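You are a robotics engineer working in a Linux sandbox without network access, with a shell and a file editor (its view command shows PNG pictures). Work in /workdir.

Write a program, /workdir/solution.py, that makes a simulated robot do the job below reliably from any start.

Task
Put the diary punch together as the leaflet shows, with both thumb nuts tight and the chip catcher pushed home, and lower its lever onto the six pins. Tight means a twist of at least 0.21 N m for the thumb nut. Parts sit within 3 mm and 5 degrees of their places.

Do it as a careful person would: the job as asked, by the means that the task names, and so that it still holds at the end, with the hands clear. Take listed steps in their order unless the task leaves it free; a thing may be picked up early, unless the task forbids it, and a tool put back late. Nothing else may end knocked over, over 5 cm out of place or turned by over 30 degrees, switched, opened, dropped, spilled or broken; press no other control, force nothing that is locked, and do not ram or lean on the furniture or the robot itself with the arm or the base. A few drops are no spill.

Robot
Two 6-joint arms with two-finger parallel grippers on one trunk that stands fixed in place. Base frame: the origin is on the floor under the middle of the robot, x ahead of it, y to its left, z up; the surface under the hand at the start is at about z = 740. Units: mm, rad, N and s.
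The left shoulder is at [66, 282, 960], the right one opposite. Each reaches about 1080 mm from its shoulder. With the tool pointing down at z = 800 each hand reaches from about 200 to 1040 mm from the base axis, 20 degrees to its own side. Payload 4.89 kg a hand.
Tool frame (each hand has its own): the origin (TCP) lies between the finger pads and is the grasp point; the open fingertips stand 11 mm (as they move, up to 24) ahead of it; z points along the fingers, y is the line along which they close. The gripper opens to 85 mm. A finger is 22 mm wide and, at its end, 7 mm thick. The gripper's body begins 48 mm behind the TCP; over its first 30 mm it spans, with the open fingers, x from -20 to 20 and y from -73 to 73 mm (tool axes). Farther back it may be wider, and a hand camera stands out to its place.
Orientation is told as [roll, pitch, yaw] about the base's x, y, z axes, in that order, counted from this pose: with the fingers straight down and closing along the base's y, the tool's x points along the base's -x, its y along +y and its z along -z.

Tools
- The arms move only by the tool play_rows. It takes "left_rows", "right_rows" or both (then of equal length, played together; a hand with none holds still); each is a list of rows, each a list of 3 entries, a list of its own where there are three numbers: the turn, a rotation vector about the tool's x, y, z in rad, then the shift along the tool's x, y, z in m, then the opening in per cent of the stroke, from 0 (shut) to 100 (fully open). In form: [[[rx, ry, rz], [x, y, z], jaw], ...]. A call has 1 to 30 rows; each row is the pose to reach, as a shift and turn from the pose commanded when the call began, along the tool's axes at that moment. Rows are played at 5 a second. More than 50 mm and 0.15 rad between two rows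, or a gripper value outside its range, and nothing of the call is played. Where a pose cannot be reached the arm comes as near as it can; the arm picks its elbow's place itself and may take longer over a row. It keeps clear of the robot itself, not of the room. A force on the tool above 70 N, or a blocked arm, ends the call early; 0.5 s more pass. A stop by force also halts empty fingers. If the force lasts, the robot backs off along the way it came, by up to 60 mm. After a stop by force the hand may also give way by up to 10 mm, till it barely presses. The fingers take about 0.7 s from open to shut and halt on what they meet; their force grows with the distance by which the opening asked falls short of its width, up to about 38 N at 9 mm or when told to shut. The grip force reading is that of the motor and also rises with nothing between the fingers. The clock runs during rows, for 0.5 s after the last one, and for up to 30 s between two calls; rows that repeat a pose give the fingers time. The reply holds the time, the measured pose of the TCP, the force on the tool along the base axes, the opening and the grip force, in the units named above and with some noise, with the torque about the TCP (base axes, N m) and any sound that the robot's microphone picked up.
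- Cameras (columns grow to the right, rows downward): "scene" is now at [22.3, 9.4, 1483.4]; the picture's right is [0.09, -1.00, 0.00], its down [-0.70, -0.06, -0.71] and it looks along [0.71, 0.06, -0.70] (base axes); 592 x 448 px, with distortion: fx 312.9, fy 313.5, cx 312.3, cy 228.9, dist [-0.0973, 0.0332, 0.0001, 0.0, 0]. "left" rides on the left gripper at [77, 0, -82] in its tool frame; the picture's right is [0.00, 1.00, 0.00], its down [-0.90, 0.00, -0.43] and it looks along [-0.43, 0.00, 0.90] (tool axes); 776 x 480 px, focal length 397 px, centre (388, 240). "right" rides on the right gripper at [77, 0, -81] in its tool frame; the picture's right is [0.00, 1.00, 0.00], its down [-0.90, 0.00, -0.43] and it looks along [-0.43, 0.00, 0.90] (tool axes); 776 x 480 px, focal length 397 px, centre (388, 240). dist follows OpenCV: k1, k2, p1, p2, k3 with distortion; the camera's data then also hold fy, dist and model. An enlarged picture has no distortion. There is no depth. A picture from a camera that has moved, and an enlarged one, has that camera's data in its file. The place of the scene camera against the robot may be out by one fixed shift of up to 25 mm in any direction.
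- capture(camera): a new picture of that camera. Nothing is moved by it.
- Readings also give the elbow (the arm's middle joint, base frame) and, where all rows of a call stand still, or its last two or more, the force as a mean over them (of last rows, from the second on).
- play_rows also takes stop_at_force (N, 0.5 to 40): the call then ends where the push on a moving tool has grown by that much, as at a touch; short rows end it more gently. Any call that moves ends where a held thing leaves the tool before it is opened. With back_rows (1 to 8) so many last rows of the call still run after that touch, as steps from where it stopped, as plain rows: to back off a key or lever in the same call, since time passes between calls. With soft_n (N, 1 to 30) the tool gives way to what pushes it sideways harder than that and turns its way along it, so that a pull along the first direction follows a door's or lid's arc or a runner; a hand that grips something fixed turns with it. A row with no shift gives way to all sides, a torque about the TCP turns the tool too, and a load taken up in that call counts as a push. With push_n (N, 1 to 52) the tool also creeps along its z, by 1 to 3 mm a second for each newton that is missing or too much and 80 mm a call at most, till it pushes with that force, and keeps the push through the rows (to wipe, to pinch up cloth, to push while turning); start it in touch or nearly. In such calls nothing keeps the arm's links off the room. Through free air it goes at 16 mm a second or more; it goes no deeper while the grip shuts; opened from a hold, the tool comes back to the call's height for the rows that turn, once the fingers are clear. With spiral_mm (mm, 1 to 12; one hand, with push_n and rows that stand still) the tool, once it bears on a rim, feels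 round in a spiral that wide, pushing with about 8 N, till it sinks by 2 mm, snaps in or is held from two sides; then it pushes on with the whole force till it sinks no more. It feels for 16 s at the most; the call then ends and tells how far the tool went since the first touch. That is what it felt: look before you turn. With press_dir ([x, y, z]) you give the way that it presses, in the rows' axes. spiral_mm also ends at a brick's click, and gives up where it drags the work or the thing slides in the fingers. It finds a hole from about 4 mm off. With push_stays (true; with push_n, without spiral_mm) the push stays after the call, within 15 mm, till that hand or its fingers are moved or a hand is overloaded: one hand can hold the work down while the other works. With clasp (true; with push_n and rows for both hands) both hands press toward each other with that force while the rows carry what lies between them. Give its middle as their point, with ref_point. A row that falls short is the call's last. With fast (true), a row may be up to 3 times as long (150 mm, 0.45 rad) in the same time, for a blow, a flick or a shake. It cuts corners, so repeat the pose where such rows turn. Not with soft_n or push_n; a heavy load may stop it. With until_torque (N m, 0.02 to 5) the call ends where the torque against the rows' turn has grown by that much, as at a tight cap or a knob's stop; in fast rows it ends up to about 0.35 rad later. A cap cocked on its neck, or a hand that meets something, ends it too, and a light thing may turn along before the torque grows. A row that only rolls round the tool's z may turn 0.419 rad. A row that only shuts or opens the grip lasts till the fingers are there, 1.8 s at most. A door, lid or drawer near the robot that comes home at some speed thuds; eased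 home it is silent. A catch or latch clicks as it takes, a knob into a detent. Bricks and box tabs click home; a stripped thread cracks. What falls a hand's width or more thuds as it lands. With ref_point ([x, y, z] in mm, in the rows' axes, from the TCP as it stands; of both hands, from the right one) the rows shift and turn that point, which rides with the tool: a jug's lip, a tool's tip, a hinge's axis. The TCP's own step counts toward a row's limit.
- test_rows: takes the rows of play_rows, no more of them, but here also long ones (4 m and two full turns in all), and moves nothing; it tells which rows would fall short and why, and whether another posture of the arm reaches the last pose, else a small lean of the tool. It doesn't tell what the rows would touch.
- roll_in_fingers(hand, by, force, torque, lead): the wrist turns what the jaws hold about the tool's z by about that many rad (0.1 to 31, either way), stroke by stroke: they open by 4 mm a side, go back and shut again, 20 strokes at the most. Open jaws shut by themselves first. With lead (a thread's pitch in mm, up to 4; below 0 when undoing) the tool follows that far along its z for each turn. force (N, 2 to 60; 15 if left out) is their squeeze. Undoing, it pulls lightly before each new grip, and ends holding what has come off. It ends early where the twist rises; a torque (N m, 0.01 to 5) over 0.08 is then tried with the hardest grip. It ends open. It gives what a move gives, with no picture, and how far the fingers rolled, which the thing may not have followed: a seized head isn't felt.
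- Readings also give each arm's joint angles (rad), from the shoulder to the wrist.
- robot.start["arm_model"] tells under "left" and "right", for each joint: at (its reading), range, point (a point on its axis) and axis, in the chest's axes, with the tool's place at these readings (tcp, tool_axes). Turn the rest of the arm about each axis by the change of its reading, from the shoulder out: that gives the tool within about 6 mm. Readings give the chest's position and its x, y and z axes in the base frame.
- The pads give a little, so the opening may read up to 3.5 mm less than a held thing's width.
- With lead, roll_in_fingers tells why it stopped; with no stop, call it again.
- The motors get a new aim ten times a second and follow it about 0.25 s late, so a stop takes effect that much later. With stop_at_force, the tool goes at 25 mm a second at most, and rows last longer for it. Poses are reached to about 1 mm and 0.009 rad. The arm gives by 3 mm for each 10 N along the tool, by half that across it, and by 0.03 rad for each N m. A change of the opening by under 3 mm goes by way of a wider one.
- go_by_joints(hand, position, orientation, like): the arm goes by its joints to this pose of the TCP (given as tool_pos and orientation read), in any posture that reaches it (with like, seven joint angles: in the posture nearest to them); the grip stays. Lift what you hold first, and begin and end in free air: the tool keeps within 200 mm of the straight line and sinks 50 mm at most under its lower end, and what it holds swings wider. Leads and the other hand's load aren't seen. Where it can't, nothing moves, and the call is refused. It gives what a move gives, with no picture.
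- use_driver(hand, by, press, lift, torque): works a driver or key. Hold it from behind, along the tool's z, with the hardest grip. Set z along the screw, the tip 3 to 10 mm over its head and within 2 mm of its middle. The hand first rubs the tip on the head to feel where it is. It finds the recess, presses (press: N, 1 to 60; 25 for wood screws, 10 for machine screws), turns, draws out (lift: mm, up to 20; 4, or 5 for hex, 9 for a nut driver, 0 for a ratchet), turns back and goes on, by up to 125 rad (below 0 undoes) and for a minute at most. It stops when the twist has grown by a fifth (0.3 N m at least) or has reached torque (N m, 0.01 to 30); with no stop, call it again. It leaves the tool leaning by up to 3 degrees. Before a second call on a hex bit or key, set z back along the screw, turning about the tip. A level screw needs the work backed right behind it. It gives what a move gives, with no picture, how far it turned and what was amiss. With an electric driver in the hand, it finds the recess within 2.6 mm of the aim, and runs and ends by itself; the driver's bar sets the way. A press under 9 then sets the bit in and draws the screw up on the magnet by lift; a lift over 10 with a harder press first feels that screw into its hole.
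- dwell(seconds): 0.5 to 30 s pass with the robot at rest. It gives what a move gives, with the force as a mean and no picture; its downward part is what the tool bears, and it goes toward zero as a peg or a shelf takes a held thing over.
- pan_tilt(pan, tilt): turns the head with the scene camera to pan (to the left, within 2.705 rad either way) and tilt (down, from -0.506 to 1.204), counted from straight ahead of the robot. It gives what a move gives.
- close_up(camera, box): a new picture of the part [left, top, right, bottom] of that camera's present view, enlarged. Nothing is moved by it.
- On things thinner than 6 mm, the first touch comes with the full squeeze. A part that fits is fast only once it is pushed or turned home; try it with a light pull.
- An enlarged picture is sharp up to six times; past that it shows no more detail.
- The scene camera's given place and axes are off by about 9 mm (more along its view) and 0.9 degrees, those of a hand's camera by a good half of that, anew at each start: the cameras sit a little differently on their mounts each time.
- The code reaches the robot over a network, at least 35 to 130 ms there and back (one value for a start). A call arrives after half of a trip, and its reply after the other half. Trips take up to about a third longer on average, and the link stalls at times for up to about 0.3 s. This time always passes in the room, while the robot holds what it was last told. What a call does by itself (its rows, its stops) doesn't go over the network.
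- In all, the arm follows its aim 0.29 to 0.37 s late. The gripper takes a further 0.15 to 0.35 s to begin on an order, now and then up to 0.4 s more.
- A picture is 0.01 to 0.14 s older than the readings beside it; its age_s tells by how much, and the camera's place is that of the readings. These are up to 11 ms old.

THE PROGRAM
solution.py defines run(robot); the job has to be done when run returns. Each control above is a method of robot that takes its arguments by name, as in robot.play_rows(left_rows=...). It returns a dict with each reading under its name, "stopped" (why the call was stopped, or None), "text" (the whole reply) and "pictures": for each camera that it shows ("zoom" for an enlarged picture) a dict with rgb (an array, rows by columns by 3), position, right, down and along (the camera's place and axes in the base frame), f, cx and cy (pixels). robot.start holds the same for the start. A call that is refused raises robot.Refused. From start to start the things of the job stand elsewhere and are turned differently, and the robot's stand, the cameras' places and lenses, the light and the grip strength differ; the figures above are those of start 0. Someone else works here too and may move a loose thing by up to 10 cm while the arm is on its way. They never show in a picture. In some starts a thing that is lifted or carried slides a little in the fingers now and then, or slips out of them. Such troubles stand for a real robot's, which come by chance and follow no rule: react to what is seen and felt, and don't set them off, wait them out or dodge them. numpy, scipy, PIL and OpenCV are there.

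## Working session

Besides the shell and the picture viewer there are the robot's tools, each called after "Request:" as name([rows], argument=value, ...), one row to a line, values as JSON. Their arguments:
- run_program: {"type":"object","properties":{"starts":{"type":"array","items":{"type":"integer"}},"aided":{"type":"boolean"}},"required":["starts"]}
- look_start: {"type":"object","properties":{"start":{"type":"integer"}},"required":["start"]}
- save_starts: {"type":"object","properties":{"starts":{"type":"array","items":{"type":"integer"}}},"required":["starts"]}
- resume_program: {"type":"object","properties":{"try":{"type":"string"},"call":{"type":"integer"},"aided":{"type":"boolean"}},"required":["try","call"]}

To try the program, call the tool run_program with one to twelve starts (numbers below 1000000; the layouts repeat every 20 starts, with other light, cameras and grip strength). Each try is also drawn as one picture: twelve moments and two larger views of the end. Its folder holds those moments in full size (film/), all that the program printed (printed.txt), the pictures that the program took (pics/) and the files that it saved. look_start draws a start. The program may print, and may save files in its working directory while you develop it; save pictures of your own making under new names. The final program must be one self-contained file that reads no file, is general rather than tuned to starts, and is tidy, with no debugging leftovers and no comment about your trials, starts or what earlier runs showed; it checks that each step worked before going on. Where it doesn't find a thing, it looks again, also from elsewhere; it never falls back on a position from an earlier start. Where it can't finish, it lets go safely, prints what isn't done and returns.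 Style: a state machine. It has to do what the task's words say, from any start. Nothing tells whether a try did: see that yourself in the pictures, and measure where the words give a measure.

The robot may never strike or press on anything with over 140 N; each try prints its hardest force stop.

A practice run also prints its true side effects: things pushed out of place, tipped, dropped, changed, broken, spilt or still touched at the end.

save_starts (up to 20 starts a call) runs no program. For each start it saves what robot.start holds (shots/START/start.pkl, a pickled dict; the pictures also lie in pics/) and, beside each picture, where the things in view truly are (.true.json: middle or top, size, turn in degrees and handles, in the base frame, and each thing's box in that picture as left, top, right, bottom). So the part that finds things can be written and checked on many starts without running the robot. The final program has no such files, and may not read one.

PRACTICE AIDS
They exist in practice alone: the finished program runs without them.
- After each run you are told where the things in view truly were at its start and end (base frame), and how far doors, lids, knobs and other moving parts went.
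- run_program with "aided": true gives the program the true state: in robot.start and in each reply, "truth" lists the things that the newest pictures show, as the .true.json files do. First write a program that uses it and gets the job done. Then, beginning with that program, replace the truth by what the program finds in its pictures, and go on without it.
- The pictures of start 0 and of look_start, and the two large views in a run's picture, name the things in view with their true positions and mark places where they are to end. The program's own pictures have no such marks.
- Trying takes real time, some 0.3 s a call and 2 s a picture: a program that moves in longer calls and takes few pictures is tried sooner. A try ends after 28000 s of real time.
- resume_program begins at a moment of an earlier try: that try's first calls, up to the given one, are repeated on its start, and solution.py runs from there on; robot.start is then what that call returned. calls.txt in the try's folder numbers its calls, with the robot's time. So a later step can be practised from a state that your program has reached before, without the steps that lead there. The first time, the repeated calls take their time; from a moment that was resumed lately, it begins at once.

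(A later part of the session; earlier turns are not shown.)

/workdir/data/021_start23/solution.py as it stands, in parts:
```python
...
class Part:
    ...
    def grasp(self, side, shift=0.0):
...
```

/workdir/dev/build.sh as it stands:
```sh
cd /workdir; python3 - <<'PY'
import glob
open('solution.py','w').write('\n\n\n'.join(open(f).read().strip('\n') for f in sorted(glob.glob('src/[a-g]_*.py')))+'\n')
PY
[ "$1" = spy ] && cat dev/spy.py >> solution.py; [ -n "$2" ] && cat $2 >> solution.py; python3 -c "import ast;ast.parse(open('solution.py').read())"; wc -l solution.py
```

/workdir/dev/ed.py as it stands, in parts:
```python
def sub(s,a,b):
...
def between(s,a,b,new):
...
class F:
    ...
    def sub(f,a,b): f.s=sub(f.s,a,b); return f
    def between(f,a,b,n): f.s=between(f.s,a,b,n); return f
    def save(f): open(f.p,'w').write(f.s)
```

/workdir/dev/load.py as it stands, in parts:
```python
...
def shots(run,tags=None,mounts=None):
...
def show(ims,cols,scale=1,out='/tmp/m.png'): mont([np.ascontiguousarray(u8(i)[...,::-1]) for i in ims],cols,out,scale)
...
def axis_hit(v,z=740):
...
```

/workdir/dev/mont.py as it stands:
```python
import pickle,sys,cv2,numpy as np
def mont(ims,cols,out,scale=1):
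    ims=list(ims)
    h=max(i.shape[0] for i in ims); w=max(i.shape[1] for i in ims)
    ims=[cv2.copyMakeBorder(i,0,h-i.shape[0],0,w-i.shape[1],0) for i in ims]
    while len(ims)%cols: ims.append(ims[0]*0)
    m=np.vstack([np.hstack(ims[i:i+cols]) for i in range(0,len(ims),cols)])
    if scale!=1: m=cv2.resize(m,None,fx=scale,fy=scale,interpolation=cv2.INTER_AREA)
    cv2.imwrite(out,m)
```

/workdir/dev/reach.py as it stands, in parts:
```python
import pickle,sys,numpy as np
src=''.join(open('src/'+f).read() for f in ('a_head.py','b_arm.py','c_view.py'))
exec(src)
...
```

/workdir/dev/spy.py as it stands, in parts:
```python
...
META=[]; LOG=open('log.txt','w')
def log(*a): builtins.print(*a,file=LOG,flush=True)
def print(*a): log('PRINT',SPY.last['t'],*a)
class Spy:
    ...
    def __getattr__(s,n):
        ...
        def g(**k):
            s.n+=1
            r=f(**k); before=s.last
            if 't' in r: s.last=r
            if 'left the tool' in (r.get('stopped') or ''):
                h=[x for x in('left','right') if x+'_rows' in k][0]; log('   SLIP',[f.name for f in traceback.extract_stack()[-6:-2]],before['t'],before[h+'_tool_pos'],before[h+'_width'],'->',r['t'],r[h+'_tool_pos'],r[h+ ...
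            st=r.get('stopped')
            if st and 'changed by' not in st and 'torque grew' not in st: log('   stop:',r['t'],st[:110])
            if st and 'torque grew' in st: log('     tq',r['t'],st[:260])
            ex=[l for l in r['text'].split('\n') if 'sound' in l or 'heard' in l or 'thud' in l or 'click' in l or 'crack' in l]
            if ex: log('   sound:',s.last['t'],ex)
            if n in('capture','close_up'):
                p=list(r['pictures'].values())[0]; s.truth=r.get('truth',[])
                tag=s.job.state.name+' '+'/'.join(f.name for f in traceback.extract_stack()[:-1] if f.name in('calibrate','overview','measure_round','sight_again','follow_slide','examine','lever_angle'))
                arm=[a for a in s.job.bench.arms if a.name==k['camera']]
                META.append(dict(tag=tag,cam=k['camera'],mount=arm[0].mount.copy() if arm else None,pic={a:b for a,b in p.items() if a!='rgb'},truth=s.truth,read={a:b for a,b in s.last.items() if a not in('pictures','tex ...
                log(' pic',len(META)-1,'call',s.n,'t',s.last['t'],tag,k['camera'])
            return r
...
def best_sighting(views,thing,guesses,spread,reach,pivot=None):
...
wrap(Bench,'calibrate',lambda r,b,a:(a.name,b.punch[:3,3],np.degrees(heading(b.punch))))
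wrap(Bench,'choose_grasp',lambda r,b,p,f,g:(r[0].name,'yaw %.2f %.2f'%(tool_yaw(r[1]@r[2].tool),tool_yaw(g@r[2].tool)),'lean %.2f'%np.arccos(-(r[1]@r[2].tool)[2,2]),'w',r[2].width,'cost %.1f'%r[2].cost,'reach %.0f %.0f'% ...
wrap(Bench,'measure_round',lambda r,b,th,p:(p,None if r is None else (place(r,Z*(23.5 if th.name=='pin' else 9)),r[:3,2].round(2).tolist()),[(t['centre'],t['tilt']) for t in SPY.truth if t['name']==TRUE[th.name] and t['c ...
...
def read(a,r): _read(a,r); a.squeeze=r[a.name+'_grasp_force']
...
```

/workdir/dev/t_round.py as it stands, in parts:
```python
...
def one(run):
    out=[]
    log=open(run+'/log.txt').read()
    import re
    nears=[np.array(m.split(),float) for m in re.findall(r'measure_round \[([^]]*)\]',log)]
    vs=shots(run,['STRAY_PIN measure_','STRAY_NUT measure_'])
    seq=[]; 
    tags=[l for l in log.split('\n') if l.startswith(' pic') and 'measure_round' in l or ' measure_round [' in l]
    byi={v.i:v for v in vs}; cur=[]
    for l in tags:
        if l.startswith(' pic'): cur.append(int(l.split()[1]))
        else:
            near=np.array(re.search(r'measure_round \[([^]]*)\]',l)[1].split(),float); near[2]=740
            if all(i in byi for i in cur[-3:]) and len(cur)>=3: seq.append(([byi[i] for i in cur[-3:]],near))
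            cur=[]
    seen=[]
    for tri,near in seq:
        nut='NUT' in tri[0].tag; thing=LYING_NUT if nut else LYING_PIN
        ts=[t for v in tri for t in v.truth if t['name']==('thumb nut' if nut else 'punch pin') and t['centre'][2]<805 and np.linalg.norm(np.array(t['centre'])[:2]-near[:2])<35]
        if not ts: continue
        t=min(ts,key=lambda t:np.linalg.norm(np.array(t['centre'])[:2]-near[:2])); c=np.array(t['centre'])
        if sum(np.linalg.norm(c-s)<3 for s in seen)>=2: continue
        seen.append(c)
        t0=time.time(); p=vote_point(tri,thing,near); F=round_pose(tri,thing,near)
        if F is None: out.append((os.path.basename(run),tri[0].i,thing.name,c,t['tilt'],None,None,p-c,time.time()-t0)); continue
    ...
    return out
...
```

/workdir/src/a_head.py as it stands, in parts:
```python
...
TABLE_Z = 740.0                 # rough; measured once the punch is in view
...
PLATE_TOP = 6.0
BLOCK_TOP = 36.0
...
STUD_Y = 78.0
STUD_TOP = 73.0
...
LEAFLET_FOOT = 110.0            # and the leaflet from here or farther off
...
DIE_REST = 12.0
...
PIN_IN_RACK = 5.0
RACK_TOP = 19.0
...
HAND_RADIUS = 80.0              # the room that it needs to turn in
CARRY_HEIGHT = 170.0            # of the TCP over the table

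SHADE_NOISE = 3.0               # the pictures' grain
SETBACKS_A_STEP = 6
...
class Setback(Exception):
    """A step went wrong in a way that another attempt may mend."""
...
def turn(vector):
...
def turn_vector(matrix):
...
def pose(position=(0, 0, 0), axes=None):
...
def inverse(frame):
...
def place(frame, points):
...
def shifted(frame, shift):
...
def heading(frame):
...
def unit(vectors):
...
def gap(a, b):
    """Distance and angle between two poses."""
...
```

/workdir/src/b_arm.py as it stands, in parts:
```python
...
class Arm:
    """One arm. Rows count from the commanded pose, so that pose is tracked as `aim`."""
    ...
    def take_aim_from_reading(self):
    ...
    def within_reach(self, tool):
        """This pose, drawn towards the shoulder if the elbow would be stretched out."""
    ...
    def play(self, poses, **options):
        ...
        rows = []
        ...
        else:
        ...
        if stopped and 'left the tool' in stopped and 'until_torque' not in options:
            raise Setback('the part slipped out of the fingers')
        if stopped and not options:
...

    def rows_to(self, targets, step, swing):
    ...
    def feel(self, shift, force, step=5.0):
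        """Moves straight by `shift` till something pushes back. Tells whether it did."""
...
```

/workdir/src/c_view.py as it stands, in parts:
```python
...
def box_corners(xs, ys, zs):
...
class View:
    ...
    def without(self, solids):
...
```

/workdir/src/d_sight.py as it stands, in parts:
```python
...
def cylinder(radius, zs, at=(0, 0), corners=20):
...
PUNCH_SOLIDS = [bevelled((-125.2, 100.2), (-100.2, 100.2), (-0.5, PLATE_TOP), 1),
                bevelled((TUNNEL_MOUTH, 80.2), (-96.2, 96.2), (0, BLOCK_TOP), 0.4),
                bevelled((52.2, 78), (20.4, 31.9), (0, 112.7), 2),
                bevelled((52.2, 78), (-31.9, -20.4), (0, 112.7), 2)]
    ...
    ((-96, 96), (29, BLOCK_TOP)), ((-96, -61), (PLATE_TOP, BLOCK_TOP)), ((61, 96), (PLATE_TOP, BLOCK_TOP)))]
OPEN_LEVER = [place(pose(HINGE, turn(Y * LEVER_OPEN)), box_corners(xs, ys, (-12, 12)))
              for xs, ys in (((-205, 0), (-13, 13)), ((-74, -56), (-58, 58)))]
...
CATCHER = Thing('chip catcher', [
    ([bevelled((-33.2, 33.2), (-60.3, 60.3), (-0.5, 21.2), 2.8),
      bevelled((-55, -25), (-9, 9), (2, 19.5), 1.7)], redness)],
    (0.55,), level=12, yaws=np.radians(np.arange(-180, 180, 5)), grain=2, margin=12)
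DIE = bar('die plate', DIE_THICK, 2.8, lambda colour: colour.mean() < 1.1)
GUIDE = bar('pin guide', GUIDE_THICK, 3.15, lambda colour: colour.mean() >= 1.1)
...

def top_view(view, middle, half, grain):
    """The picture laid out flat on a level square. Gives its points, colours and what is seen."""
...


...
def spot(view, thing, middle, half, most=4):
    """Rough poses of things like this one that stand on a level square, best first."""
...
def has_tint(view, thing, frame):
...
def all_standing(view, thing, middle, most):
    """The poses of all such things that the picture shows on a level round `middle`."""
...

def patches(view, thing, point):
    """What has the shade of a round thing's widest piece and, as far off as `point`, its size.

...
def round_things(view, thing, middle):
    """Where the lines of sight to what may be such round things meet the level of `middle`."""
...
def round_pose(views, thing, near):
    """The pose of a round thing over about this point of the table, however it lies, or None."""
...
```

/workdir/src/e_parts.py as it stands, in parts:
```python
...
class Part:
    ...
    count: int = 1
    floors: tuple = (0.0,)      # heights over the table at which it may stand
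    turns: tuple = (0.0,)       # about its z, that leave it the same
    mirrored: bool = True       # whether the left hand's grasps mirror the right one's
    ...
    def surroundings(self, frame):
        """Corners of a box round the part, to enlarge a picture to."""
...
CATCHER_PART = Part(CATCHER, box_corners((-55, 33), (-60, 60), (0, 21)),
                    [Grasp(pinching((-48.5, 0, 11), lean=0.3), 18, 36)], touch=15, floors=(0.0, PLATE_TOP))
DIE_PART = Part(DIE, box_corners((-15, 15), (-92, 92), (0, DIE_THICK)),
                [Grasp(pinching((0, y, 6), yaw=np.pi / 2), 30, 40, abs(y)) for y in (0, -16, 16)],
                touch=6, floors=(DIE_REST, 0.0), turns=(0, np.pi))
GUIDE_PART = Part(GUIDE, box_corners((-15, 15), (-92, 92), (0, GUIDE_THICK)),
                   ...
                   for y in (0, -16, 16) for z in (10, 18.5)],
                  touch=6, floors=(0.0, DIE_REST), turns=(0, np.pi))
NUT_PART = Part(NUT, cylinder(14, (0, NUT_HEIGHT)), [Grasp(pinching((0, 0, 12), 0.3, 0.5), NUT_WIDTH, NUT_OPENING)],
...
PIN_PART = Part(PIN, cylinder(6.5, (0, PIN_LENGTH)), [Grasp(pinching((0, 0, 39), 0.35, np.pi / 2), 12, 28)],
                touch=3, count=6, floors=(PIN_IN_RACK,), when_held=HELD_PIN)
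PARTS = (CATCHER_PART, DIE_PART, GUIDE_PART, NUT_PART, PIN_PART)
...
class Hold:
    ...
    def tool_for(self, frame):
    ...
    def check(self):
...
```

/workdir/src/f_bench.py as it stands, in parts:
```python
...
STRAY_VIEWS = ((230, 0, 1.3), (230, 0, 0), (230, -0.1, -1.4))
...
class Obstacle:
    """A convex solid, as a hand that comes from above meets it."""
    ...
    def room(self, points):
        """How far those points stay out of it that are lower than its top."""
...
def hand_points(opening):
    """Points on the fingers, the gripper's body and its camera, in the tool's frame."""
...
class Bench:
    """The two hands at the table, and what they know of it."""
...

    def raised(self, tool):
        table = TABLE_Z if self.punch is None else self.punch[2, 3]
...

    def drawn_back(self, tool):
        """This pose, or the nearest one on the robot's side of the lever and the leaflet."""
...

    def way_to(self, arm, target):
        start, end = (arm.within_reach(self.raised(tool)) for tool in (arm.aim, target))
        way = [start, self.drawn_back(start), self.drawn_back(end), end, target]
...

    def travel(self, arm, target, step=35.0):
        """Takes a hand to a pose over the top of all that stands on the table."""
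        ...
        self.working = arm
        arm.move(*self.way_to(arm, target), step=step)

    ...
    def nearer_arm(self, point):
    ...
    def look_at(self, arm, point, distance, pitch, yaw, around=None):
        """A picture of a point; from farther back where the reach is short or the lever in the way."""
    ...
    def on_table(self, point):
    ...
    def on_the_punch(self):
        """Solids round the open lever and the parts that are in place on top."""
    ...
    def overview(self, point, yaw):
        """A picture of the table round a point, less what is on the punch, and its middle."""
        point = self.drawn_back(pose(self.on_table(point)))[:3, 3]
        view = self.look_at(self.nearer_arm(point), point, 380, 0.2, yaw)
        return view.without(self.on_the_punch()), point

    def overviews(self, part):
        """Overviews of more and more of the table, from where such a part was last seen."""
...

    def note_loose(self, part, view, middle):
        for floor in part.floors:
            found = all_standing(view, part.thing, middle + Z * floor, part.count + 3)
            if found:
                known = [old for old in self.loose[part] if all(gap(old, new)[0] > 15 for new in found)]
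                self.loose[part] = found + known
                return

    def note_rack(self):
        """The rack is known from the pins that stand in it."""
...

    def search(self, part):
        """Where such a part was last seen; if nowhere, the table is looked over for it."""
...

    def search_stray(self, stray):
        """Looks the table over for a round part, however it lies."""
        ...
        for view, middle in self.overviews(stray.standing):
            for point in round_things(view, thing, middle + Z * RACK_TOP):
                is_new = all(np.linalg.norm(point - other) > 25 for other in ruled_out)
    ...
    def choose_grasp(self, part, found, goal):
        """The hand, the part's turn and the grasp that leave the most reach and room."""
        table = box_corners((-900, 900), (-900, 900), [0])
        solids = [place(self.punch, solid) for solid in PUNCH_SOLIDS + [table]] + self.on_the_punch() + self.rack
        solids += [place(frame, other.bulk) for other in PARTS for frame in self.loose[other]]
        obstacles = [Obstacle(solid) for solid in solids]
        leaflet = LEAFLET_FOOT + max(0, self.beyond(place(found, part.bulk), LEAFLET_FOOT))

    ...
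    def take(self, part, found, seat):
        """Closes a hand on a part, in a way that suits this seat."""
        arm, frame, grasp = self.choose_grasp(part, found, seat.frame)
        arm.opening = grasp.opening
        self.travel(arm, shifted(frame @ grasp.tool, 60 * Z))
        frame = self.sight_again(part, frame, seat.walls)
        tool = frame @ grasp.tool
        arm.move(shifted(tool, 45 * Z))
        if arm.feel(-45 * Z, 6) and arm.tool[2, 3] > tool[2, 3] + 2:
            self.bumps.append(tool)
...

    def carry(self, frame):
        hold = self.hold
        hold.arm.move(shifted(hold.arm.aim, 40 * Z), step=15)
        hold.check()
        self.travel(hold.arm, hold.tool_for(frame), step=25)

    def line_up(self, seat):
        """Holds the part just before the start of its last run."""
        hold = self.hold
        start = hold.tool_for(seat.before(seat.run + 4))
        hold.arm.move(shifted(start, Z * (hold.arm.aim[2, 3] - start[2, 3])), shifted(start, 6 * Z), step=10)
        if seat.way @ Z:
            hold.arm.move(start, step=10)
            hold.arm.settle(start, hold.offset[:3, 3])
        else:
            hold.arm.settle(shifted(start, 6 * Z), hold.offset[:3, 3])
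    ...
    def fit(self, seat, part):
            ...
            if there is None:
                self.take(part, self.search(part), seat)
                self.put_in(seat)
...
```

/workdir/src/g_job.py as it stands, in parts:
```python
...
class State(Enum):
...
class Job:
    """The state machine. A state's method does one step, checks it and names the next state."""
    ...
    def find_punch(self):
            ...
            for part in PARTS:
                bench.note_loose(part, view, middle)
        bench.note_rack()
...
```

View /tmp/m.png

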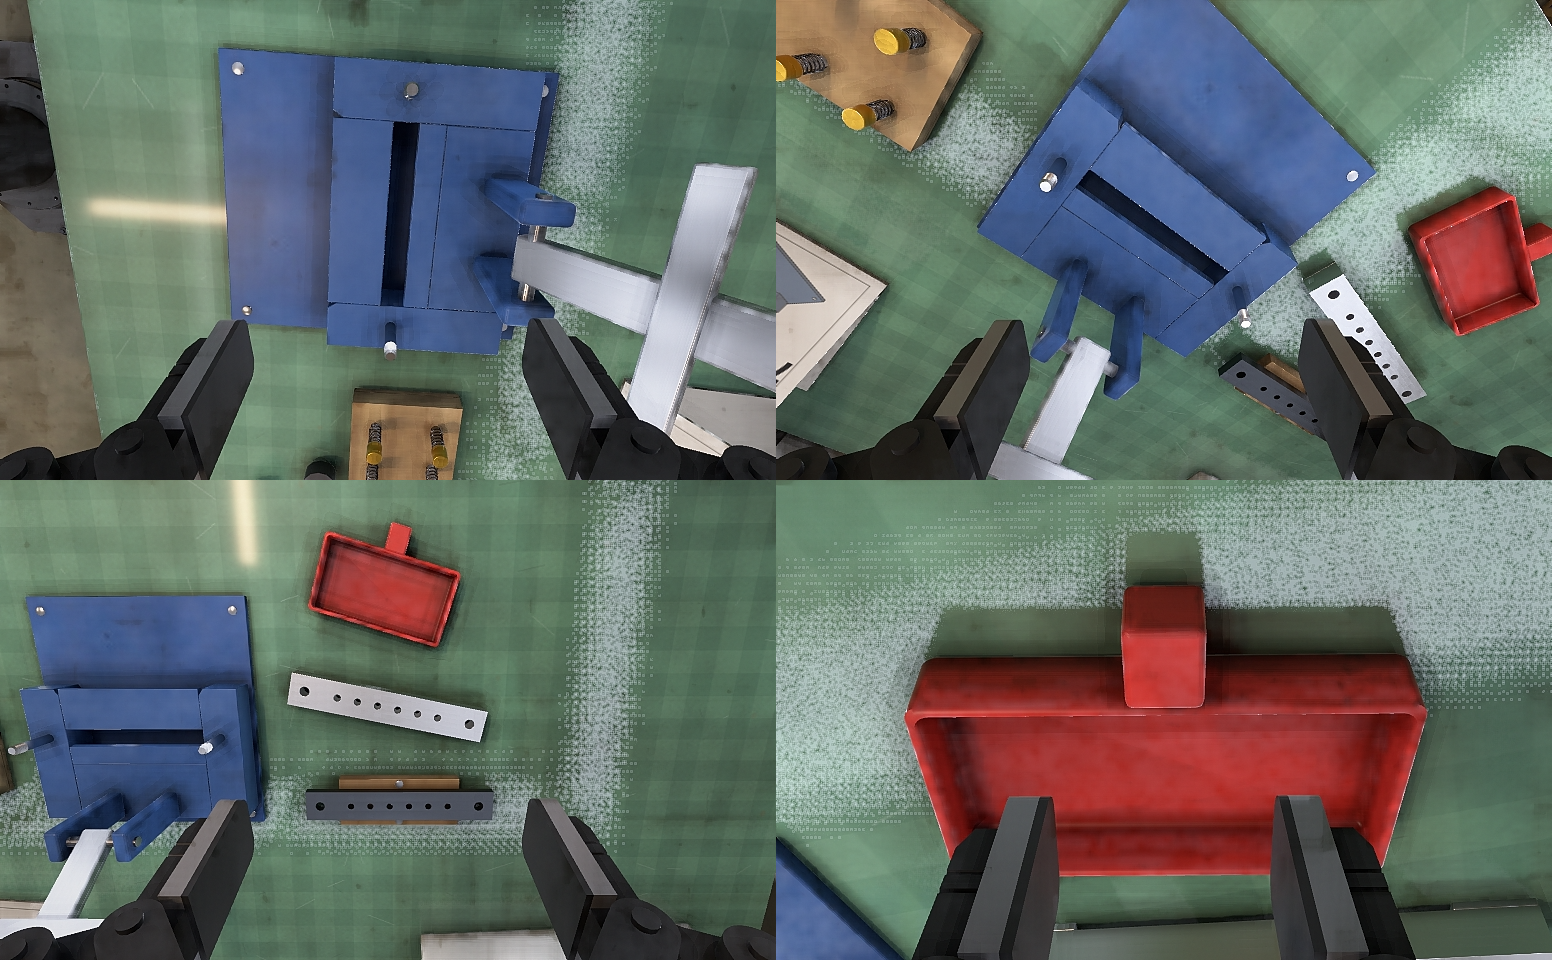

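```bash
cd /workdir && python3 - <<'PY'
exec(open('dev/load.py').read())
vs=shots('029_start51',['CATCHER overview'])
print([t for t in vs[0].truth if 'catch' in t['name']])
show([v.rgb for v in (vs[0],vs[1],vs[2],vs[3])],2)
PY
grep -H -E "SLIP|slipped" data/0*/log.txt | grep -v run_nut_down | grep -E "catcher|guide|die plate" | sed -E 's/data\///; s/\/log.txt//; s/the part slipped out of the fingers//' | cut -c1-160; grep -l "slip" data/*/printed.txt 2>/dev/null | head
```

```text
[{'name': 'chip catcher', 'centre': [637.0, 295.0, 784.0], 'size': [120.0, 88.0, 20.0], 'yaw': -101.0, 'tilt': 90, 'foot_top_z': [740.0, 828.0]}]
020_start16:PRINT 81.2 Setback in "push the chip catcher home": .
020_start16:PRINT 166.5 Setback in "lay the die plate on": .
020_start17:PRINT 75.4 Setback in "push the chip catcher home": .
023_start0:PRINT 75.8 Setback in "push the chip catcher home": .
027_start32:PRINT 142.4 Setback in "lay the pin guide on": .
027_start34:PRINT 109.6 Setback in "lay the die plate on": .
029_start45:PRINT 120.1 Setback in "lay the die plate on": .
029_start47:PRINT 147.4 Setback in "lay the pin guide on": .
029_start51:PRINT 84.9 Setback in "push the chip catcher home": .
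data/020_start16/printed.txt
data/020_start17/printed.txt
```

View /tmp/m.png

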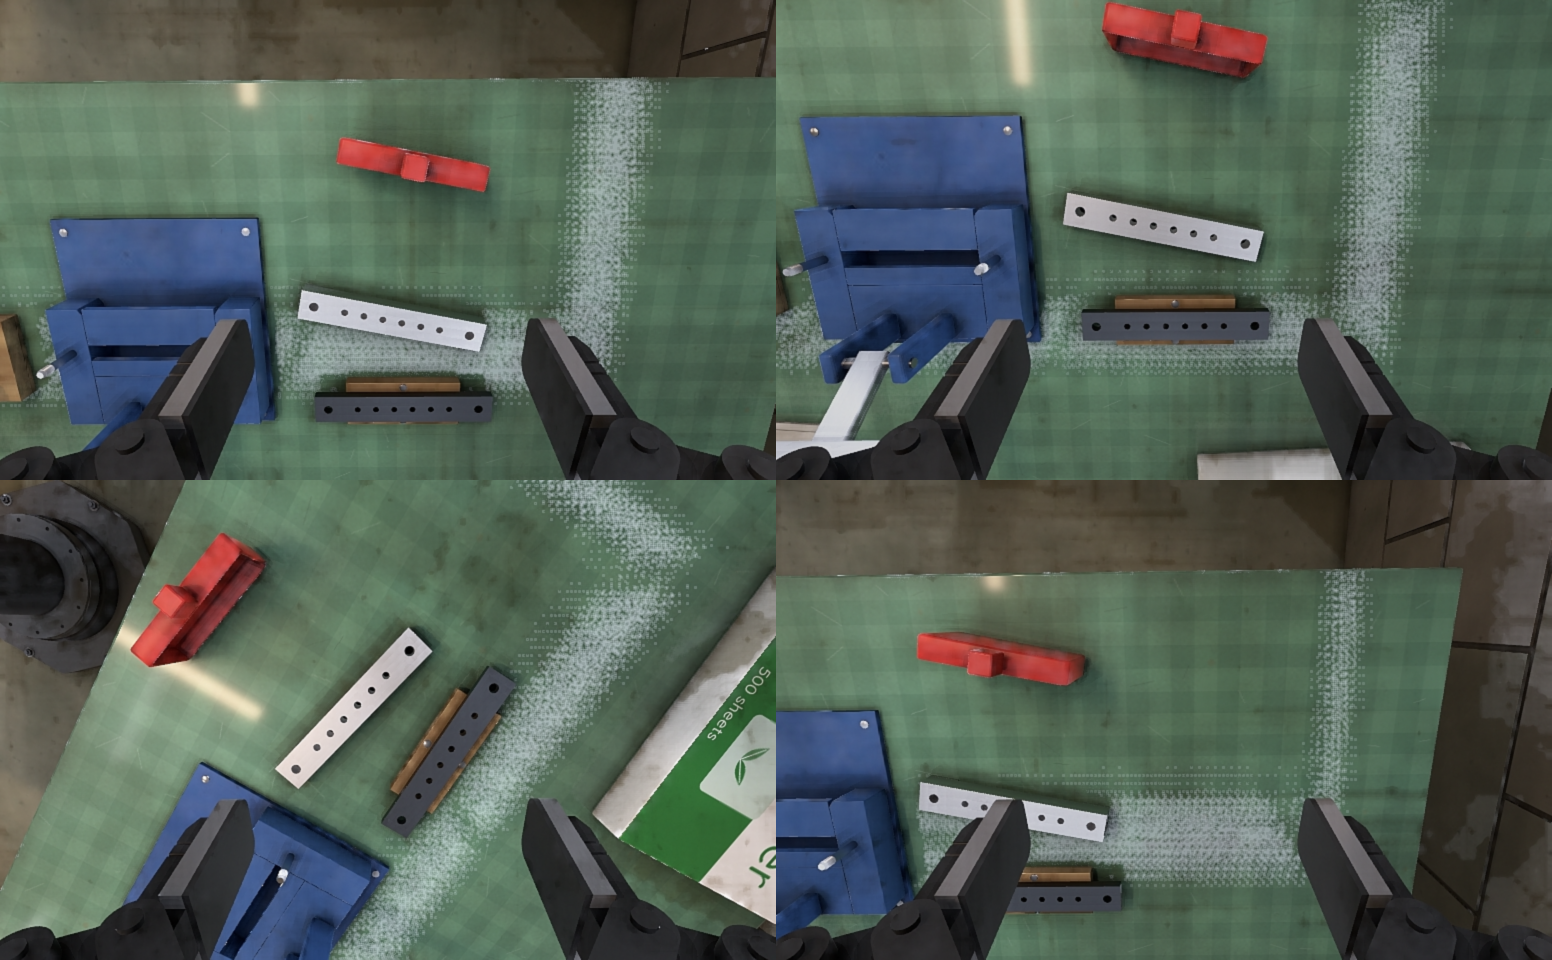

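```bash
cd /workdir && cat dev/x_inject.py; cat dev/ed.py; cp -r src src_029
```

```text
_carry=Bench.carry
DROPS={'pin':[0,1,0,1,0,0],'thumb nut':[1,0]}
def carry(b,frame):
    h=b.hold; todo=DROPS.get(h.part.thing.name)
    if todo and h.part in PARTS and todo.pop(0):
        a=h.arm; rng=np.random.default_rng(int(abs(a.mount[0,3])*1000)+SPY.n)
        a.move(shifted(a.aim,40*Z),step=15)
        if h.part is NUT_PART: b.travel(a,pose((rng.uniform(690,760),rng.uniform(-260,-100),rng.uniform(830,860)),tool_axes(-rng.uniform(0.7,1.2),0.5)))
        else: a.move(shifted(a.aim,np.array([rng.uniform(-10,0),rng.uniform(0,20),rng.uniform(0,70)]))@nudge([0,0,0,*rng.normal(0,0.15,2),0]))
        b.hold=None; a.grip(45); a.opening=0; a.grip(0); log('   DROPPED')
        raise Setback('dropped on purpose')
    _carry(b,frame)
Bench.carry=carry
SETBACKS_IN_ALL=12
def sub(s,a,b):
    assert s.count(a)==1,(s.count(a),a); return s.replace(a,b)
def between(s,a,b,new):
    i=s.index(a); j=s.index(b,i); return s[:i]+new+s[j:]
class F:
    def __init__(f,p): f.p='/workdir/src/'+p; f.s=open(f.p).read()
    def sub(f,a,b): f.s=sub(f.s,a,b); return f
    def between(f,a,b,n): f.s=between(f.s,a,b,n); return f
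    def save(f): open(f.p,'w').write(f.s)
```

```bash
cd /workdir && python3 - <<'PY'
exec(open('dev/ed.py').read())
F('a_head.py').sub("""CARRY_HEIGHT = 170.0            # of the TCP over the table
""","""TRAVEL_HEIGHT = 170.0           # of the TCP over the table: clear of all but the lever
CLEARANCE = 35.0                # between what is carried and what it passes over
SWEEP = 110.0                   # how far the hand and its load stand out round the TCP
""").save()
F('d_sight.py').sub("""OPEN_LEVER = [""","""STUDS = [cylinder(4, (BLOCK_TOP, STUD_TOP), (0, y)) for y in (-STUD_Y, STUD_Y)]
OPEN_LEVER = [""").sub("""def patches(view, thing, point):""","""def flat_things(view, thing, middle):
    \"\"\"Rough poses of such flat things round `middle`, also where they rest on the edge of another.\"\"\"
    slants = [pose(axes=turn(0.25 * way)) for way in (0 * X, X, -X, Y, -Y)]
    for floor in (0, 20, 40):
        for guess in spot(view, thing, middle + Z * floor, 260, 2):
            if has_tint(view, thing, guess):
                roughly = replace(thing, least_support=0.75 * np.array(thing.least_support))
                frame = best_sighting([view], roughly, [guess @ slant for slant in slants], SLANT_SPREAD, 7)
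                if frame is not None:
                    yield frame


def patches(view, thing, point):""").sub("""def top_view(view""","""SLANT_SPREAD = (4, 4, 8, 0.12, 0.12, 0.08)


def top_view(view""").save()
f=F('e_parts.py')
f.sub("    floors: tuple = (0.0,)      # heights over the table at which it may stand\n","    floor: float = 0.0          # how high over the table it is kept\n")
f.sub(", touch=15, floors=(0.0, PLATE_TOP))",", touch=15)").sub("floors=(DIE_REST, 0.0)","floor=DIE_REST").sub("touch=6, floors=(0.0, DIE_REST), ","touch=6, ").sub("floors=(PIN_IN_RACK,)","floor=PIN_IN_RACK").save()
f=F('f_bench.py')
f.between("    def raised(self, tool):","    def drawn_back",'''    def raised(self, tool, height=TRAVEL_HEIGHT):
        table = TABLE_Z if self.punch is None else self.punch[2, 3]
        return shifted(tool, Z * max(0, table + height - tool[2, 3]))

''')
f.sub("""    def way_to(self, arm, target):
        start, end = (arm.within_reach(self.raised(tool)) for""","""    def way_to(self, arm, target, height=TRAVEL_HEIGHT):
        start, end = (arm.within_reach(self.raised(tool, height)) for""")
f.sub("def travel(self, arm, target, step=35.0):","def travel(self, arm, target):").sub("arm.move(*self.way_to(arm, target), step=step)","arm.move(*self.way_to(arm, target))")
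f.between("    def note_loose(","    def note_rack",'''    def note_loose(self, part, view, middle):
        found = all_standing(view, part.thing, middle + Z * part.floor, part.count + 3)
        known = [old for old in self.loose[part] if all(gap(old, new)[0] > 15 for new in found)]
        self.loose[part] = found + known

''')
f.between("    def search(self, part):","    def search_stray",'''    def obstacles(self):
        """All that is known to stand on the table, and the table itself."""
        table = box_corners((-900, 900), (-900, 900), [0])
        solids = [place(self.punch, solid) for solid in PUNCH_SOLIDS + STUDS + [table]]
        solids += [place(frame, part.bulk) for part in PARTS for frame in self.loose[part]]
        return [Obstacle(solid) for solid in solids + self.on_the_punch() + self.rack]

    def next_loose(self, part):
        """Where such a part was last seen; if nowhere, the table is looked over for it."""
        self.loose[part].sort(key=lambda frame: gap(frame, self.punch)[0])
        self.last_seen[part] = self.loose[part].pop(0) if self.loose[part] else self.search_flat(part)
        return self.last_seen[part]

    def three_views(self, point, around):
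        arm = self.nearer_arm(point)
        return [self.look_at(arm, point, *viewpoint, around) for viewpoint in STRAY_VIEWS]

    def search_flat(self, part):
        """Looks the table over for a flat part, which may lie at a slant."""
        for view, middle in self.overviews(part):
            for guess in flat_things(view, part.thing, middle):
                views = self.three_views(guess[:3, 3] + 20 * Z, part.surroundings(guess))
                frame = best_sighting(views, part.thing, [guess], SLANT_SPREAD, 6)
                if frame is not None:
                    return frame
        raise Setback('no loose %s is to be seen' % part.thing.name)

    def measure_round(self, thing, point):
        """The pose of a round thing about here, seen from three sides, or None."""
        point = self.on_table(point)
        views = self.three_views(point + 20 * Z, point + box_corners((-55, 55), (-55, 55), (0, 40)))
        return round_pose([view.without(self.on_the_punch()) for view in views], thing, point)

''')
f.sub('''        """A picture of the table round a point, less what is on the punch, and its middle."""''','''        """A picture of the table round a point, and its middle."""''')
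f.sub("""        view = self.look_at(self.nearer_arm(point), point, 380, 0.2, yaw)
        return view.without(self.on_the_punch()), point
""","""        return self.look_at(self.nearer_arm(point), point, 380, 0.2, yaw), point
""")
f.sub("for point in round_things(view, thing, middle + Z * RACK_TOP):","for point in round_things(view.without(self.on_the_punch()), thing, middle + Z * RACK_TOP):")
f.between("        table = box_corners((-900, 900), (-900, 900), [0])\n        solids = [place(self.punch, solid) for solid in PUNCH_SOLIDS + [table]]","        leaflet = LEAFLET_FOOT","        obstacles = self.obstacles()\n")
f.sub("""        arm.opening = grasp.opening
        self.travel(arm, shifted(frame @ grasp.tool, 60 * Z))""","""        closing = (frame @ grasp.tool)[:3, 1]
        up = unit(Z - closing * closing[2])
        arm.opening = grasp.opening
        self.travel(arm, shifted(frame @ grasp.tool, 60 * up))""")
f.sub("""        arm.move(shifted(tool, 45 * Z))
        if arm.feel(-45 * Z, 6) and""","""        arm.move(shifted(tool, 45 * up))
        if arm.feel(-45 * up, 6) and""")
f.between("    def carry(self, frame):","    def line_up",'''    def carry(self, frame):
        """Lifts what is held and takes it to a pose, no higher than the things near its way need."""
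        hold, arm = self.hold, self.hold.arm
        arm.move(shifted(arm.aim, 40 * Z), step=15)
        hold.check()
        target = hold.tool_for(frame)
        way = arm.rows_to(self.way_to(arm, target), 20, 0.2)
        ground = np.array([tool[:3, 3] * (1, 1, 0) for tool in way])
        top = max(obstacle.top for obstacle in self.obstacles() if obstacle.room(ground) < SWEEP)
        load = np.vstack([place(hold.offset, hold.part.bulk), hand_points(arm.width)])
        hanging = max(-(load @ tool[2, :3]).min() for tool in way)
        height = min(top - self.punch[2, 3] + CLEARANCE + hanging, TRAVEL_HEIGHT)
        arm.move(*self.way_to(arm, target, height), step=25)

''')
f.sub("self.take(part, self.search(part), seat)","self.take(part, self.next_loose(part), seat)")
f.save()
F('g_job.py').sub("bench.note_loose(part, view, middle)","bench.note_loose(part, view.without(bench.on_the_punch()), middle)").save()
PY
cat > dev/x_flat.py <<'EOF'

DROPS={'chip catcher':3,'die plate':3,'pin guide':4}
SETBACKS_IN_ALL=40; SETBACKS_A_STEP=9
_move=Arm.move
def move(a,*targets,**k):
    b=SPY.job.bench; h=b.hold; names=[f.name for f in traceback.extract_stack()[-4:]]
    if h and k.get('step')==25 and 'put_in' in names and DROPS.get(h.part.thing.name):
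        DROPS[h.part.thing.name]-=1
        rng=np.random.default_rng(int(abs(a.mount[0,3])*1000)+SPY.n)
        poses=a.rows_to(targets,25,0.13)[:28]; n=int(rng.integers(1,len(poses)+1)); poses=(poses+[poses[-1]]*6)[:n+5][:30]
        back=inverse(a.aim); rows=[]
        for i,t in enumerate(poses):
            s=back@t; rows.append([turn_vector(s[:3,:3]).tolist(),(s[:3,3]/1000).tolist(),0.0 if i<n-2 else float(100*(h.grasp.width+8)/85)])
        a.read(SPY.play_rows(**{a.name+'_rows':rows})); a.take_aim_from_reading(); b.hold=None; a.opening=h.grasp.width+8
        log('PRINT',SPY.last['t'],'DROP',h.part.thing.name,poses[n-1][:3,3])
        raise Setback('dropped on purpose')
    return _move(a,*targets,**k)
Arm.move=move
Job.set_nut_on=lambda j:State.DONE
def _truth(n): return [(t['centre'],t['yaw'],t.get('tilt')) for t in SPY.truth if t['name']==n]
_sf=Bench.search_flat
def search_flat(b,p):
    try: F=_sf(b,p)
    except Setback: log('PRINT',SPY.last['t'],'FLAT none',[[(t['centre'],t['yaw'],t.get('tilt')) for t in m['truth'] if t['name']==p.thing.name] for m in META[-9:-7]]); raise
    log('PRINT',SPY.last['t'],'FLAT',place(F,(p.bulk.min(0)+p.bulk.max(0))/2),'%.0f %.1f'%(np.degrees(heading(F))-90,np.degrees(np.arccos(F[2,2]))),_truth(p.thing.name)); return F
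Bench.search_flat=search_flat
EOF
sed -i "s/'lean %.2f'%np.arccos(-(r\[1\]@r\[2\].tool)\[2,2\])/'lean %.2f'%np.arccos(min(1,-(r[1]@r[2].tool)[2,2]))/; s/'calibrate','overview','measure_round'/'calibrate','overview','measure_round','search_flat'/" dev/spy.py
grep -n CARRY_HEIGHT src/*.py; sh dev/build.sh; python3 - <<'PY'
exec(open('/workdir/dev/load.py').read())
for run,tag,th in (('029_start45','DIE overview',DIE),('029_start47','GUIDE overview',GUIDE),('029_start48','CATCHER overview',CATCHER),('029_start51','CATCHER overview',CATCHER)):
    v=shots(run,[tag])[0]; t0=time.time(); mid=axis_hit(v)
    print(run,[(t['centre'],t['yaw']) for t in v.truth if t['name']==th.name])
    for F in flat_things(v,th,mid): print('  ',F[:3,3],F[:3,2],np.degrees(heading(F)),time.time()-t0)
PY
```

```text
1620 solution.py
029_start45 [([888.0, 290.0, 756.0], -90.0)]
   [888.38 289.43 752.48] [-0.03  0.01  1.  ] -0.4153426365529774 1.249027967453003
   [887.88 289.48 753.56] [-0.02 -0.    1.  ] -0.25565137477588873 2.724299430847168
029_start47 [([806.0, 273.0, 750.0], -71.0)]
   [807.38 273.16 742.22] [-0.07 -0.03  1.  ] 18.568017438639945 1.7723677158355713
   [807.01 273.13 742.68] [-0.06 -0.03  1.  ] 18.579888993198747 3.089149236679077
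029_start48 [([683.0, 240.0, 750.0], -105.0)]
   [693.68 236.85 739.66] [ 0.13 -0.01  0.99] -15.5419421402295 0.5107042789459229
   [694.42 237.38 741.85] [-0.05 -0.01  1.  ] -14.552154343143961 1.004883050918579
   [692.72 242.82 775.27] [-0.15 -0.37  0.92] -14.170867216668265 1.48408842086792
029_start51 [([637.0, 295.0, 784.0], -101.0)]
   [532.41  74.93 743.42] [-0.04  0.25  0.97] 2.2163847264853653 0.4858717918395996
   [535.14  74.4  763.74] [-0.02  0.23  0.97] 1.7926443715642602 1.0433781147003174
   [541.76  74.16 785.08] [-0.3   0.    0.95] -0.03800006457364784 1.7802677154541016
```

```bash
cd /workdir && sh dev/build.sh spy dev/x_flat.py
```

```text
1721 solution.py
```

Request:
run_program(starts=[0,1,2,3,4,5,11,12], aided=true)

```text
start 0: the program ran to its end; ended at 575 s after 270 calls; force stops 0; side effects: none; picture: runs/030_start0/film.png
truly, at the start (base frame, mm): chip catcher middle [644.0, 289.0, 750.0], turned -89.0 degrees; die plate middle [890.0, 290.0, 756.0], turned -90.0 degrees; pin guide middle [807.0, 318.0, 750.0], turned -93.0 degrees; punch pin middle [810.0, -130.0, 768.0], turned -90.0 degrees; punch pin middle [810.0, -170.0, 768.0], turned -90.0 degrees; punch pin middle [810.0, -210.0, 768.0], turned -90.0 degrees; punch pin middle [860.0, -130.0, 768.0], turned -90.0 degrees; punch pin middle [860.0, -170.0, 768.0], turned -90.0 degrees; punch pin middle [860.0, -210.0, 768.0], turned -90.0 degrees; thumb nut middle [725.0, -141.0, 749.0], turned -58.0 degrees; thumb nut middle [635.0, -128.0, 749.0], turned -127.0 degrees
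truly, at the end (base frame, mm): chip catcher middle [796.0, 50.0, 756.0], turned -90.0 degrees; die plate middle [841.0, 289.0, 744.0], turned -92.0 degrees; pin guide middle [807.0, 318.0, 750.0], turned -93.0 degrees; punch pin middle [810.0, -130.0, 768.0], turned -90.0 degrees; punch pin middle [810.0, -170.0, 768.0], turned -90.0 degrees; punch pin middle [810.0, -210.0, 768.0], turned -90.0 degrees; punch pin middle [860.0, -130.0, 768.0], turned -90.0 degrees; punch pin middle [860.0, -170.0, 768.0], turned -90.0 degrees; punch pin middle [860.0, -210.0, 768.0], turned -90.0 degrees; thumb nut middle [725.0, -141.0, 749.0], turned -58.0 degrees; thumb nut middle [635.0, -128.0, 749.0], turned -127.0 degrees
truly, parts that move: diary punch lever turns from 0 (shut) to 125 (open) degrees: 125 at the start, 125 to 125 on the way, 125 at the end

start 1: the program ran to its end; ended at 1046 s after 399 calls; force stops 3, the hardest at 70 N; side effects: none; picture: runs/030_start1/film.png
truly, at the start (base frame, mm): chip catcher middle [699.0, 257.0, 750.0], turned -73.0 degrees; die plate middle [890.0, 290.0, 756.0], turned -90.0 degrees; pin guide middle [810.0, 327.0, 750.0], turned -85.0 degrees; punch pin middle [810.0, -130.0, 768.0], turned -90.0 degrees; punch pin middle [810.0, -170.0, 768.0], turned -90.0 degrees; punch pin middle [810.0, -210.0, 768.0], turned -90.0 degrees; punch pin middle [860.0, -130.0, 768.0], turned -90.0 degrees; punch pin middle [860.0, -170.0, 768.0], turned -90.0 degrees; punch pin middle [860.0, -210.0, 768.0], turned -90.0 degrees; thumb nut middle [654.0, -43.0, 749.0], turned -72.0 degrees; thumb nut middle [711.0, -109.0, 749.0], turned -125.0 degrees; diary punch lever middle [940.0, 50.0, 927.0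], turned to 125.0 degrees (shut 0.0, open 125.0)
truly, at the end (base frame, mm): chip catcher middle [793.0, 50.0, 756.0], turned -89.0 degrees; die plate middle [815.0, 50.0, 780.0], turned -91.0 degrees; pin guide middle [713.0, 52.0, 761.0], turned -94.0 degrees; punch pin middle [810.0, -130.0, 768.0], turned -90.0 degrees; thumb nut middle [654.0, -43.0, 749.0], turned -72.0 degrees; thumb nut middle [711.0, -109.0, 749.0], turned -125.0 degrees
truly, parts that move: diary punch lever turns from 0 (shut) to 125 (open) degrees: 125 at the start, 125 to 125 on the way, 125 at the end

start 2: the program ran to its end; ended at 1006 s after 353 calls; force stops 0; side effects: none; picture: runs/030_start2/film.png
truly, at the start (base frame, mm): chip catcher middle [705.0, 292.0, 750.0], turned -61.0 degrees; die plate middle [890.0, 290.0, 756.0], turned -90.0 degrees; pin guide middle [817.0, 294.0, 750.0], turned -87.0 degrees; punch pin middle [810.0, -130.0, 768.0], turned -90.0 degrees; punch pin middle [810.0, -170.0, 768.0], turned -90.0 degrees; punch pin middle [810.0, -210.0, 768.0], turned -90.0 degrees; punch pin middle [860.0, -130.0, 768.0], turned -90.0 degrees; punch pin middle [860.0, -170.0, 768.0], turned -90.0 degrees; punch pin middle [860.0, -210.0, 768.0], turned -90.0 degrees; thumb nut middle [732.0, -145.0, 749.0], turned -80.0 degrees; thumb nut middle [791.0, -255.0, 749.0], turned -90.0 degrees; diary punch lever middle [940.0, 50.0, 927.0], turned to 125.0 degrees (shut 0.0, open 125.0)
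truly, at the end (base frame, mm): chip catcher middle [796.0, 49.0, 756.0], turned -90.0 degrees; die plate middle [814.0, 50.0, 780.0], turned -90.0 degrees; pin guide middle [726.0, 165.0, 760.0], turned -97.0 degrees; punch pin middle [810.0, -130.0, 768.0], turned -90.0 degrees; punch pin middle [810.0, -170.0, 768.0], turned -90.0 degrees; punch pin middle [810.0, -210.0, 768.0], turned -90.0 degrees; punch pin middle [860.0, -130.0, 768.0], turned -90.0 degrees; punch pin middle [860.0, -170.0, 768.0], turned -90.0 degrees; thumb nut middle [732.0, -145.0, 749.0], turned -80.0 degrees; thumb nut middle [791.0, -255.0, 749.0], turned -90.0 degrees
truly, parts that move: diary punch lever turns from 0 (shut) to 125 (open) degrees: 125 at the start, 125 to 125 on the way, 125 at the end

start 3: the program ran to its end; ended at 453 s after 221 calls; force stops 0; side effects: none; picture: runs/030_start3/film.png
truly, at the start (base frame, mm): chip catcher middle [638.0, 232.0, 750.0], turned -98.0 degrees; die plate middle [888.0, 285.0, 756.0], turned -92.0 degrees; pin guide middle [803.0, 333.0, 750.0], turned -103.0 degrees; punch pin middle [810.0, -130.0, 768.0], turned -90.0 degrees; punch pin middle [810.0, -170.0, 768.0], turned -90.0 degrees; punch pin middle [810.0, -210.0, 768.0], turned -90.0 degrees; punch pin middle [860.0, -130.0, 768.0], turned -90.0 degrees; punch pin middle [860.0, -170.0, 768.0], turned -90.0 degrees; punch pin middle [860.0, -210.0, 768.0], turned -90.0 degrees; thumb nut middle [664.0, -128.0, 749.0], turned -91.0 degrees; thumb nut middle [788.0, -261.0, 749.0], turned -58.0 degrees; diary punch lever middle [940.0, 50.0, 927.0], turned to 125.0 degrees (shut 0.0, open 125.0)
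truly, at the end (base frame, mm): chip catcher middle [796.0, 50.0, 756.0], turned -90.0 degrees; die plate middle [819.0, 256.0, 744.0], turned -108.0 degrees; pin guide middle [802.0, 333.0, 750.0], turned -104.0 degrees; punch pin middle [810.0, -130.0, 768.0], turned -90.0 degrees; punch pin middle [810.0, -170.0, 768.0], turned -90.0 degrees; punch pin middle [810.0, -210.0, 768.0], turned -90.0 degrees; punch pin middle [860.0, -130.0, 768.0], turned -90.0 degrees; punch pin middle [860.0, -170.0, 768.0], turned -90.0 degrees; punch pin middle [860.0, -210.0, 768.0], turned -90.0 degrees; thumb nut middle [664.0, -128.0, 749.0], turned -91.0 degrees; thumb nut middle [788.0, -261.0, 749.0], turned -58.0 degrees
truly, parts that move: diary punch lever turns from 0 (shut) to 125 (open) degrees: 125 at the start, 125 to 125 on the way, 125 at the end

start 4: the program ran to its end; ended at 880 s after 280 calls; force stops 0; side effects: none; picture: runs/030_start4/film.png
truly, at the start (base frame, mm): chip catcher middle [677.0, 234.0, 750.0], turned -93.0 degrees; die plate middle [890.0, 290.0, 756.0], turned -90.0 degrees; pin guide middle [817.0, 302.0, 750.0], turned -78.0 degrees; punch pin middle [810.0, -130.0, 768.0], turned -90.0 degrees; punch pin middle [810.0, -170.0, 768.0], turned -90.0 degrees; punch pin middle [810.0, -210.0, 768.0], turned -90.0 degrees; punch pin middle [860.0, -130.0, 768.0], turned -90.0 degrees; punch pin middle [860.0, -170.0, 768.0], turned -90.0 degrees; punch pin middle [860.0, -210.0, 768.0], turned -90.0 degrees; thumb nut middle [622.0, -110.0, 749.0], turned -83.0 degrees; thumb nut middle [662.0, -169.0, 749.0], turned -123.0 degrees
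truly, at the end (base frame, mm): chip catcher middle [796.0, 50.0, 756.0], turned -90.0 degrees; die plate middle [716.0, 162.0, 760.0], turned -75.0 degrees; pin guide middle [819.0, 303.0, 750.0], turned -77.0 degrees; punch pin middle [810.0, -130.0, 768.0], turned -90.0 degrees; punch pin middle [810.0, -170.0, 768.0], turned -90.0 degrees; punch pin middle [810.0, -210.0, 768.0], turned -90.0 degrees; punch pin middle [860.0, -130.0, 768.0], turned -90.0 degrees; punch pin middle [860.0, -170.0, 768.0], turned -90.0 degrees; thumb nut middle [622.0, -110.0, 749.0], turned -83.0 degrees; thumb nut middle [662.0, -169.0, 749.0], turned -123.0 degrees
truly, parts that move: diary punch lever turns from 0 (shut) to 125 (open) degrees: 125 at the start, 125 to 125 on the way, 125 at the end

start 5: the program ran to its end; ended at 929 s after 289 calls; force stops 0; side effects: none; picture: runs/030_start5/film.png
truly, at the start (base frame, mm): chip catcher middle [677.0, 245.0, 750.0], turned -86.0 degrees; die plate middle [890.0, 290.0, 756.0], turned -90.0 degrees; pin guide middle [808.0, 337.0, 750.0], turned -86.0 degrees; punch pin middle [810.0, -130.0, 768.0], turned -90.0 degrees; punch pin middle [810.0, -170.0, 768.0], turned -90.0 degrees; punch pin middle [810.0, -210.0, 768.0], turned -90.0 degrees; punch pin middle [860.0, -130.0, 768.0], turned -90.0 degrees; punch pin middle [860.0, -170.0, 768.0], turned -90.0 degrees; punch pin middle [860.0, -210.0, 768.0], turned -90.0 degrees; thumb nut middle [644.0, -25.0, 749.0], turned -123.0 degrees; thumb nut middle [646.0, -184.0, 749.0], turned -97.0 degrees
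truly, at the end (base frame, mm): chip catcher middle [796.0, 48.0, 756.0], turned -90.0 degrees; die plate middle [835.0, 287.0, 754.0], turned -87.0 degrees; pin guide middle [806.0, 337.0, 750.0], turned -87.0 degrees; punch pin middle [810.0, -130.0, 768.0], turned -90.0 degrees; punch pin middle [810.0, -170.0, 768.0], turned -90.0 degrees; punch pin middle [810.0, -210.0, 768.0], turned -90.0 degrees; punch pin middle [860.0, -130.0, 768.0], turned -90.0 degrees; punch pin middle [860.0, -210.0, 768.0], turned -90.0 degrees; thumb nut middle [643.0, -26.0, 749.0], turned -122.0 degrees; thumb nut middle [646.0, -184.0, 749.0], turned -97.0 degrees
truly, parts that move: diary punch lever turns from 0 (shut) to 125 (open) degrees: 125 at the start, 125 to 125 on the way, 125 at the end

start 11: the program ran to its end; ended at 1044 s after 353 calls; force stops 0; side effects: none; picture: runs/030_start11/film.png
truly, at the start (base frame, mm): chip catcher middle [677.0, 279.0, 750.0], turned -107.0 degrees; die plate middle [890.0, 290.0, 756.0], turned -90.0 degrees; pin guide middle [791.0, 279.0, 750.0], turned -102.0 degrees; punch pin middle [810.0, -130.0, 768.0], turned -90.0 degrees; punch pin middle [810.0, -170.0, 768.0], turned -90.0 degrees; punch pin middle [810.0, -210.0, 768.0], turned -90.0 degrees; punch pin middle [860.0, -130.0, 768.0], turned -90.0 degrees; punch pin middle [860.0, -170.0, 768.0], turned -90.0 degrees; punch pin middle [860.0, -210.0, 768.0], turned -90.0 degrees; thumb nut middle [764.0, -197.0, 749.0], turned -119.0 degrees; thumb nut middle [711.0, -225.0, 749.0], turned -103.0 degrees; diary punch lever middle [940.0, 50.0, 927.0], turned to 125.0 degrees (shut 0.0, open 125.0)
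truly, at the end (base frame, mm): chip catcher middle [795.0, 49.0, 756.0], turned -90.0 degrees; die plate middle [815.0, 50.0, 780.0], turned -90.0 degrees; pin guide middle [733.0, 55.0, 761.0], turned -94.0 degrees; punch pin middle [810.0, -130.0, 768.0], turned -90.0 degrees; punch pin middle [810.0, -170.0, 768.0], turned -90.0 degrees; punch pin middle [810.0, -210.0, 768.0], turned -90.0 degrees; punch pin middle [860.0, -210.0, 768.0], turned -90.0 degrees; thumb nut middle [764.0, -197.0, 749.0], turned -119.0 degrees; thumb nut middle [711.0, -225.0, 749.0], turned -103.0 degrees
truly, parts that move: diary punch lever turns from 0 (shut) to 125 (open) degrees: 125 at the start, 125 to 125 on the way, 125 at the end

start 12: the program ran to its end; ended at 597 s after 269 calls; force stops 1, the hardest at 70 N; side effects: none; picture: runs/030_start12/film.png
truly, at the start (base frame, mm): chip catcher middle [682.0, 266.0, 750.0], turned -69.0 degrees; die plate middle [890.0, 290.0, 756.0], turned -90.0 degrees; pin guide middle [804.0, 332.0, 750.0], turned -79.0 degrees; punch pin middle [810.0, -130.0, 768.0], turned -90.0 degrees; punch pin middle [810.0, -170.0, 768.0], turned -90.0 degrees; punch pin middle [810.0, -210.0, 768.0], turned -90.0 degrees; punch pin middle [860.0, -130.0, 768.0], turned -90.0 degrees; punch pin middle [860.0, -170.0, 768.0], turned -90.0 degrees; punch pin middle [860.0, -210.0, 768.0], turned -90.0 degrees; thumb nut middle [770.0, -146.0, 749.0], turned -89.0 degrees; thumb nut middle [767.0, -214.0, 749.0], turned -127.0 degrees; diary punch lever middle [940.0, 50.0, 927.0], turned to 125.0 degrees (shut 0.0, open 125.0)
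truly, at the end (base frame, mm): chip catcher middle [794.0, 49.0, 756.0], turned -90.0 degrees; die plate middle [816.0, 49.0, 780.0], turned -90.0 degrees; pin guide middle [814.0, 50.0, 795.0], turned -90.0 degrees; punch pin middle [810.0, -130.0, 768.0], turned -90.0 degrees; punch pin middle [810.0, -170.0, 768.0], turned -90.0 degrees; punch pin middle [810.0, -210.0, 768.0], turned -90.0 degrees; punch pin middle [860.0, -130.0, 768.0], turned -90.0 degrees; punch pin middle [860.0, -170.0, 768.0], turned -90.0 degrees; punch pin middle [860.0, -210.0, 768.0], turned -90.0 degrees; thumb nut middle [770.0, -146.0, 749.0], turned -89.0 degrees; thumb nut middle [767.0, -214.0, 749.0], turned -127.0 degrees
truly, parts that move: diary punch lever turns from 0 (shut) to 125 (open) degrees: 125 at the start, 125 to 125 on the way, 125 at the end
```

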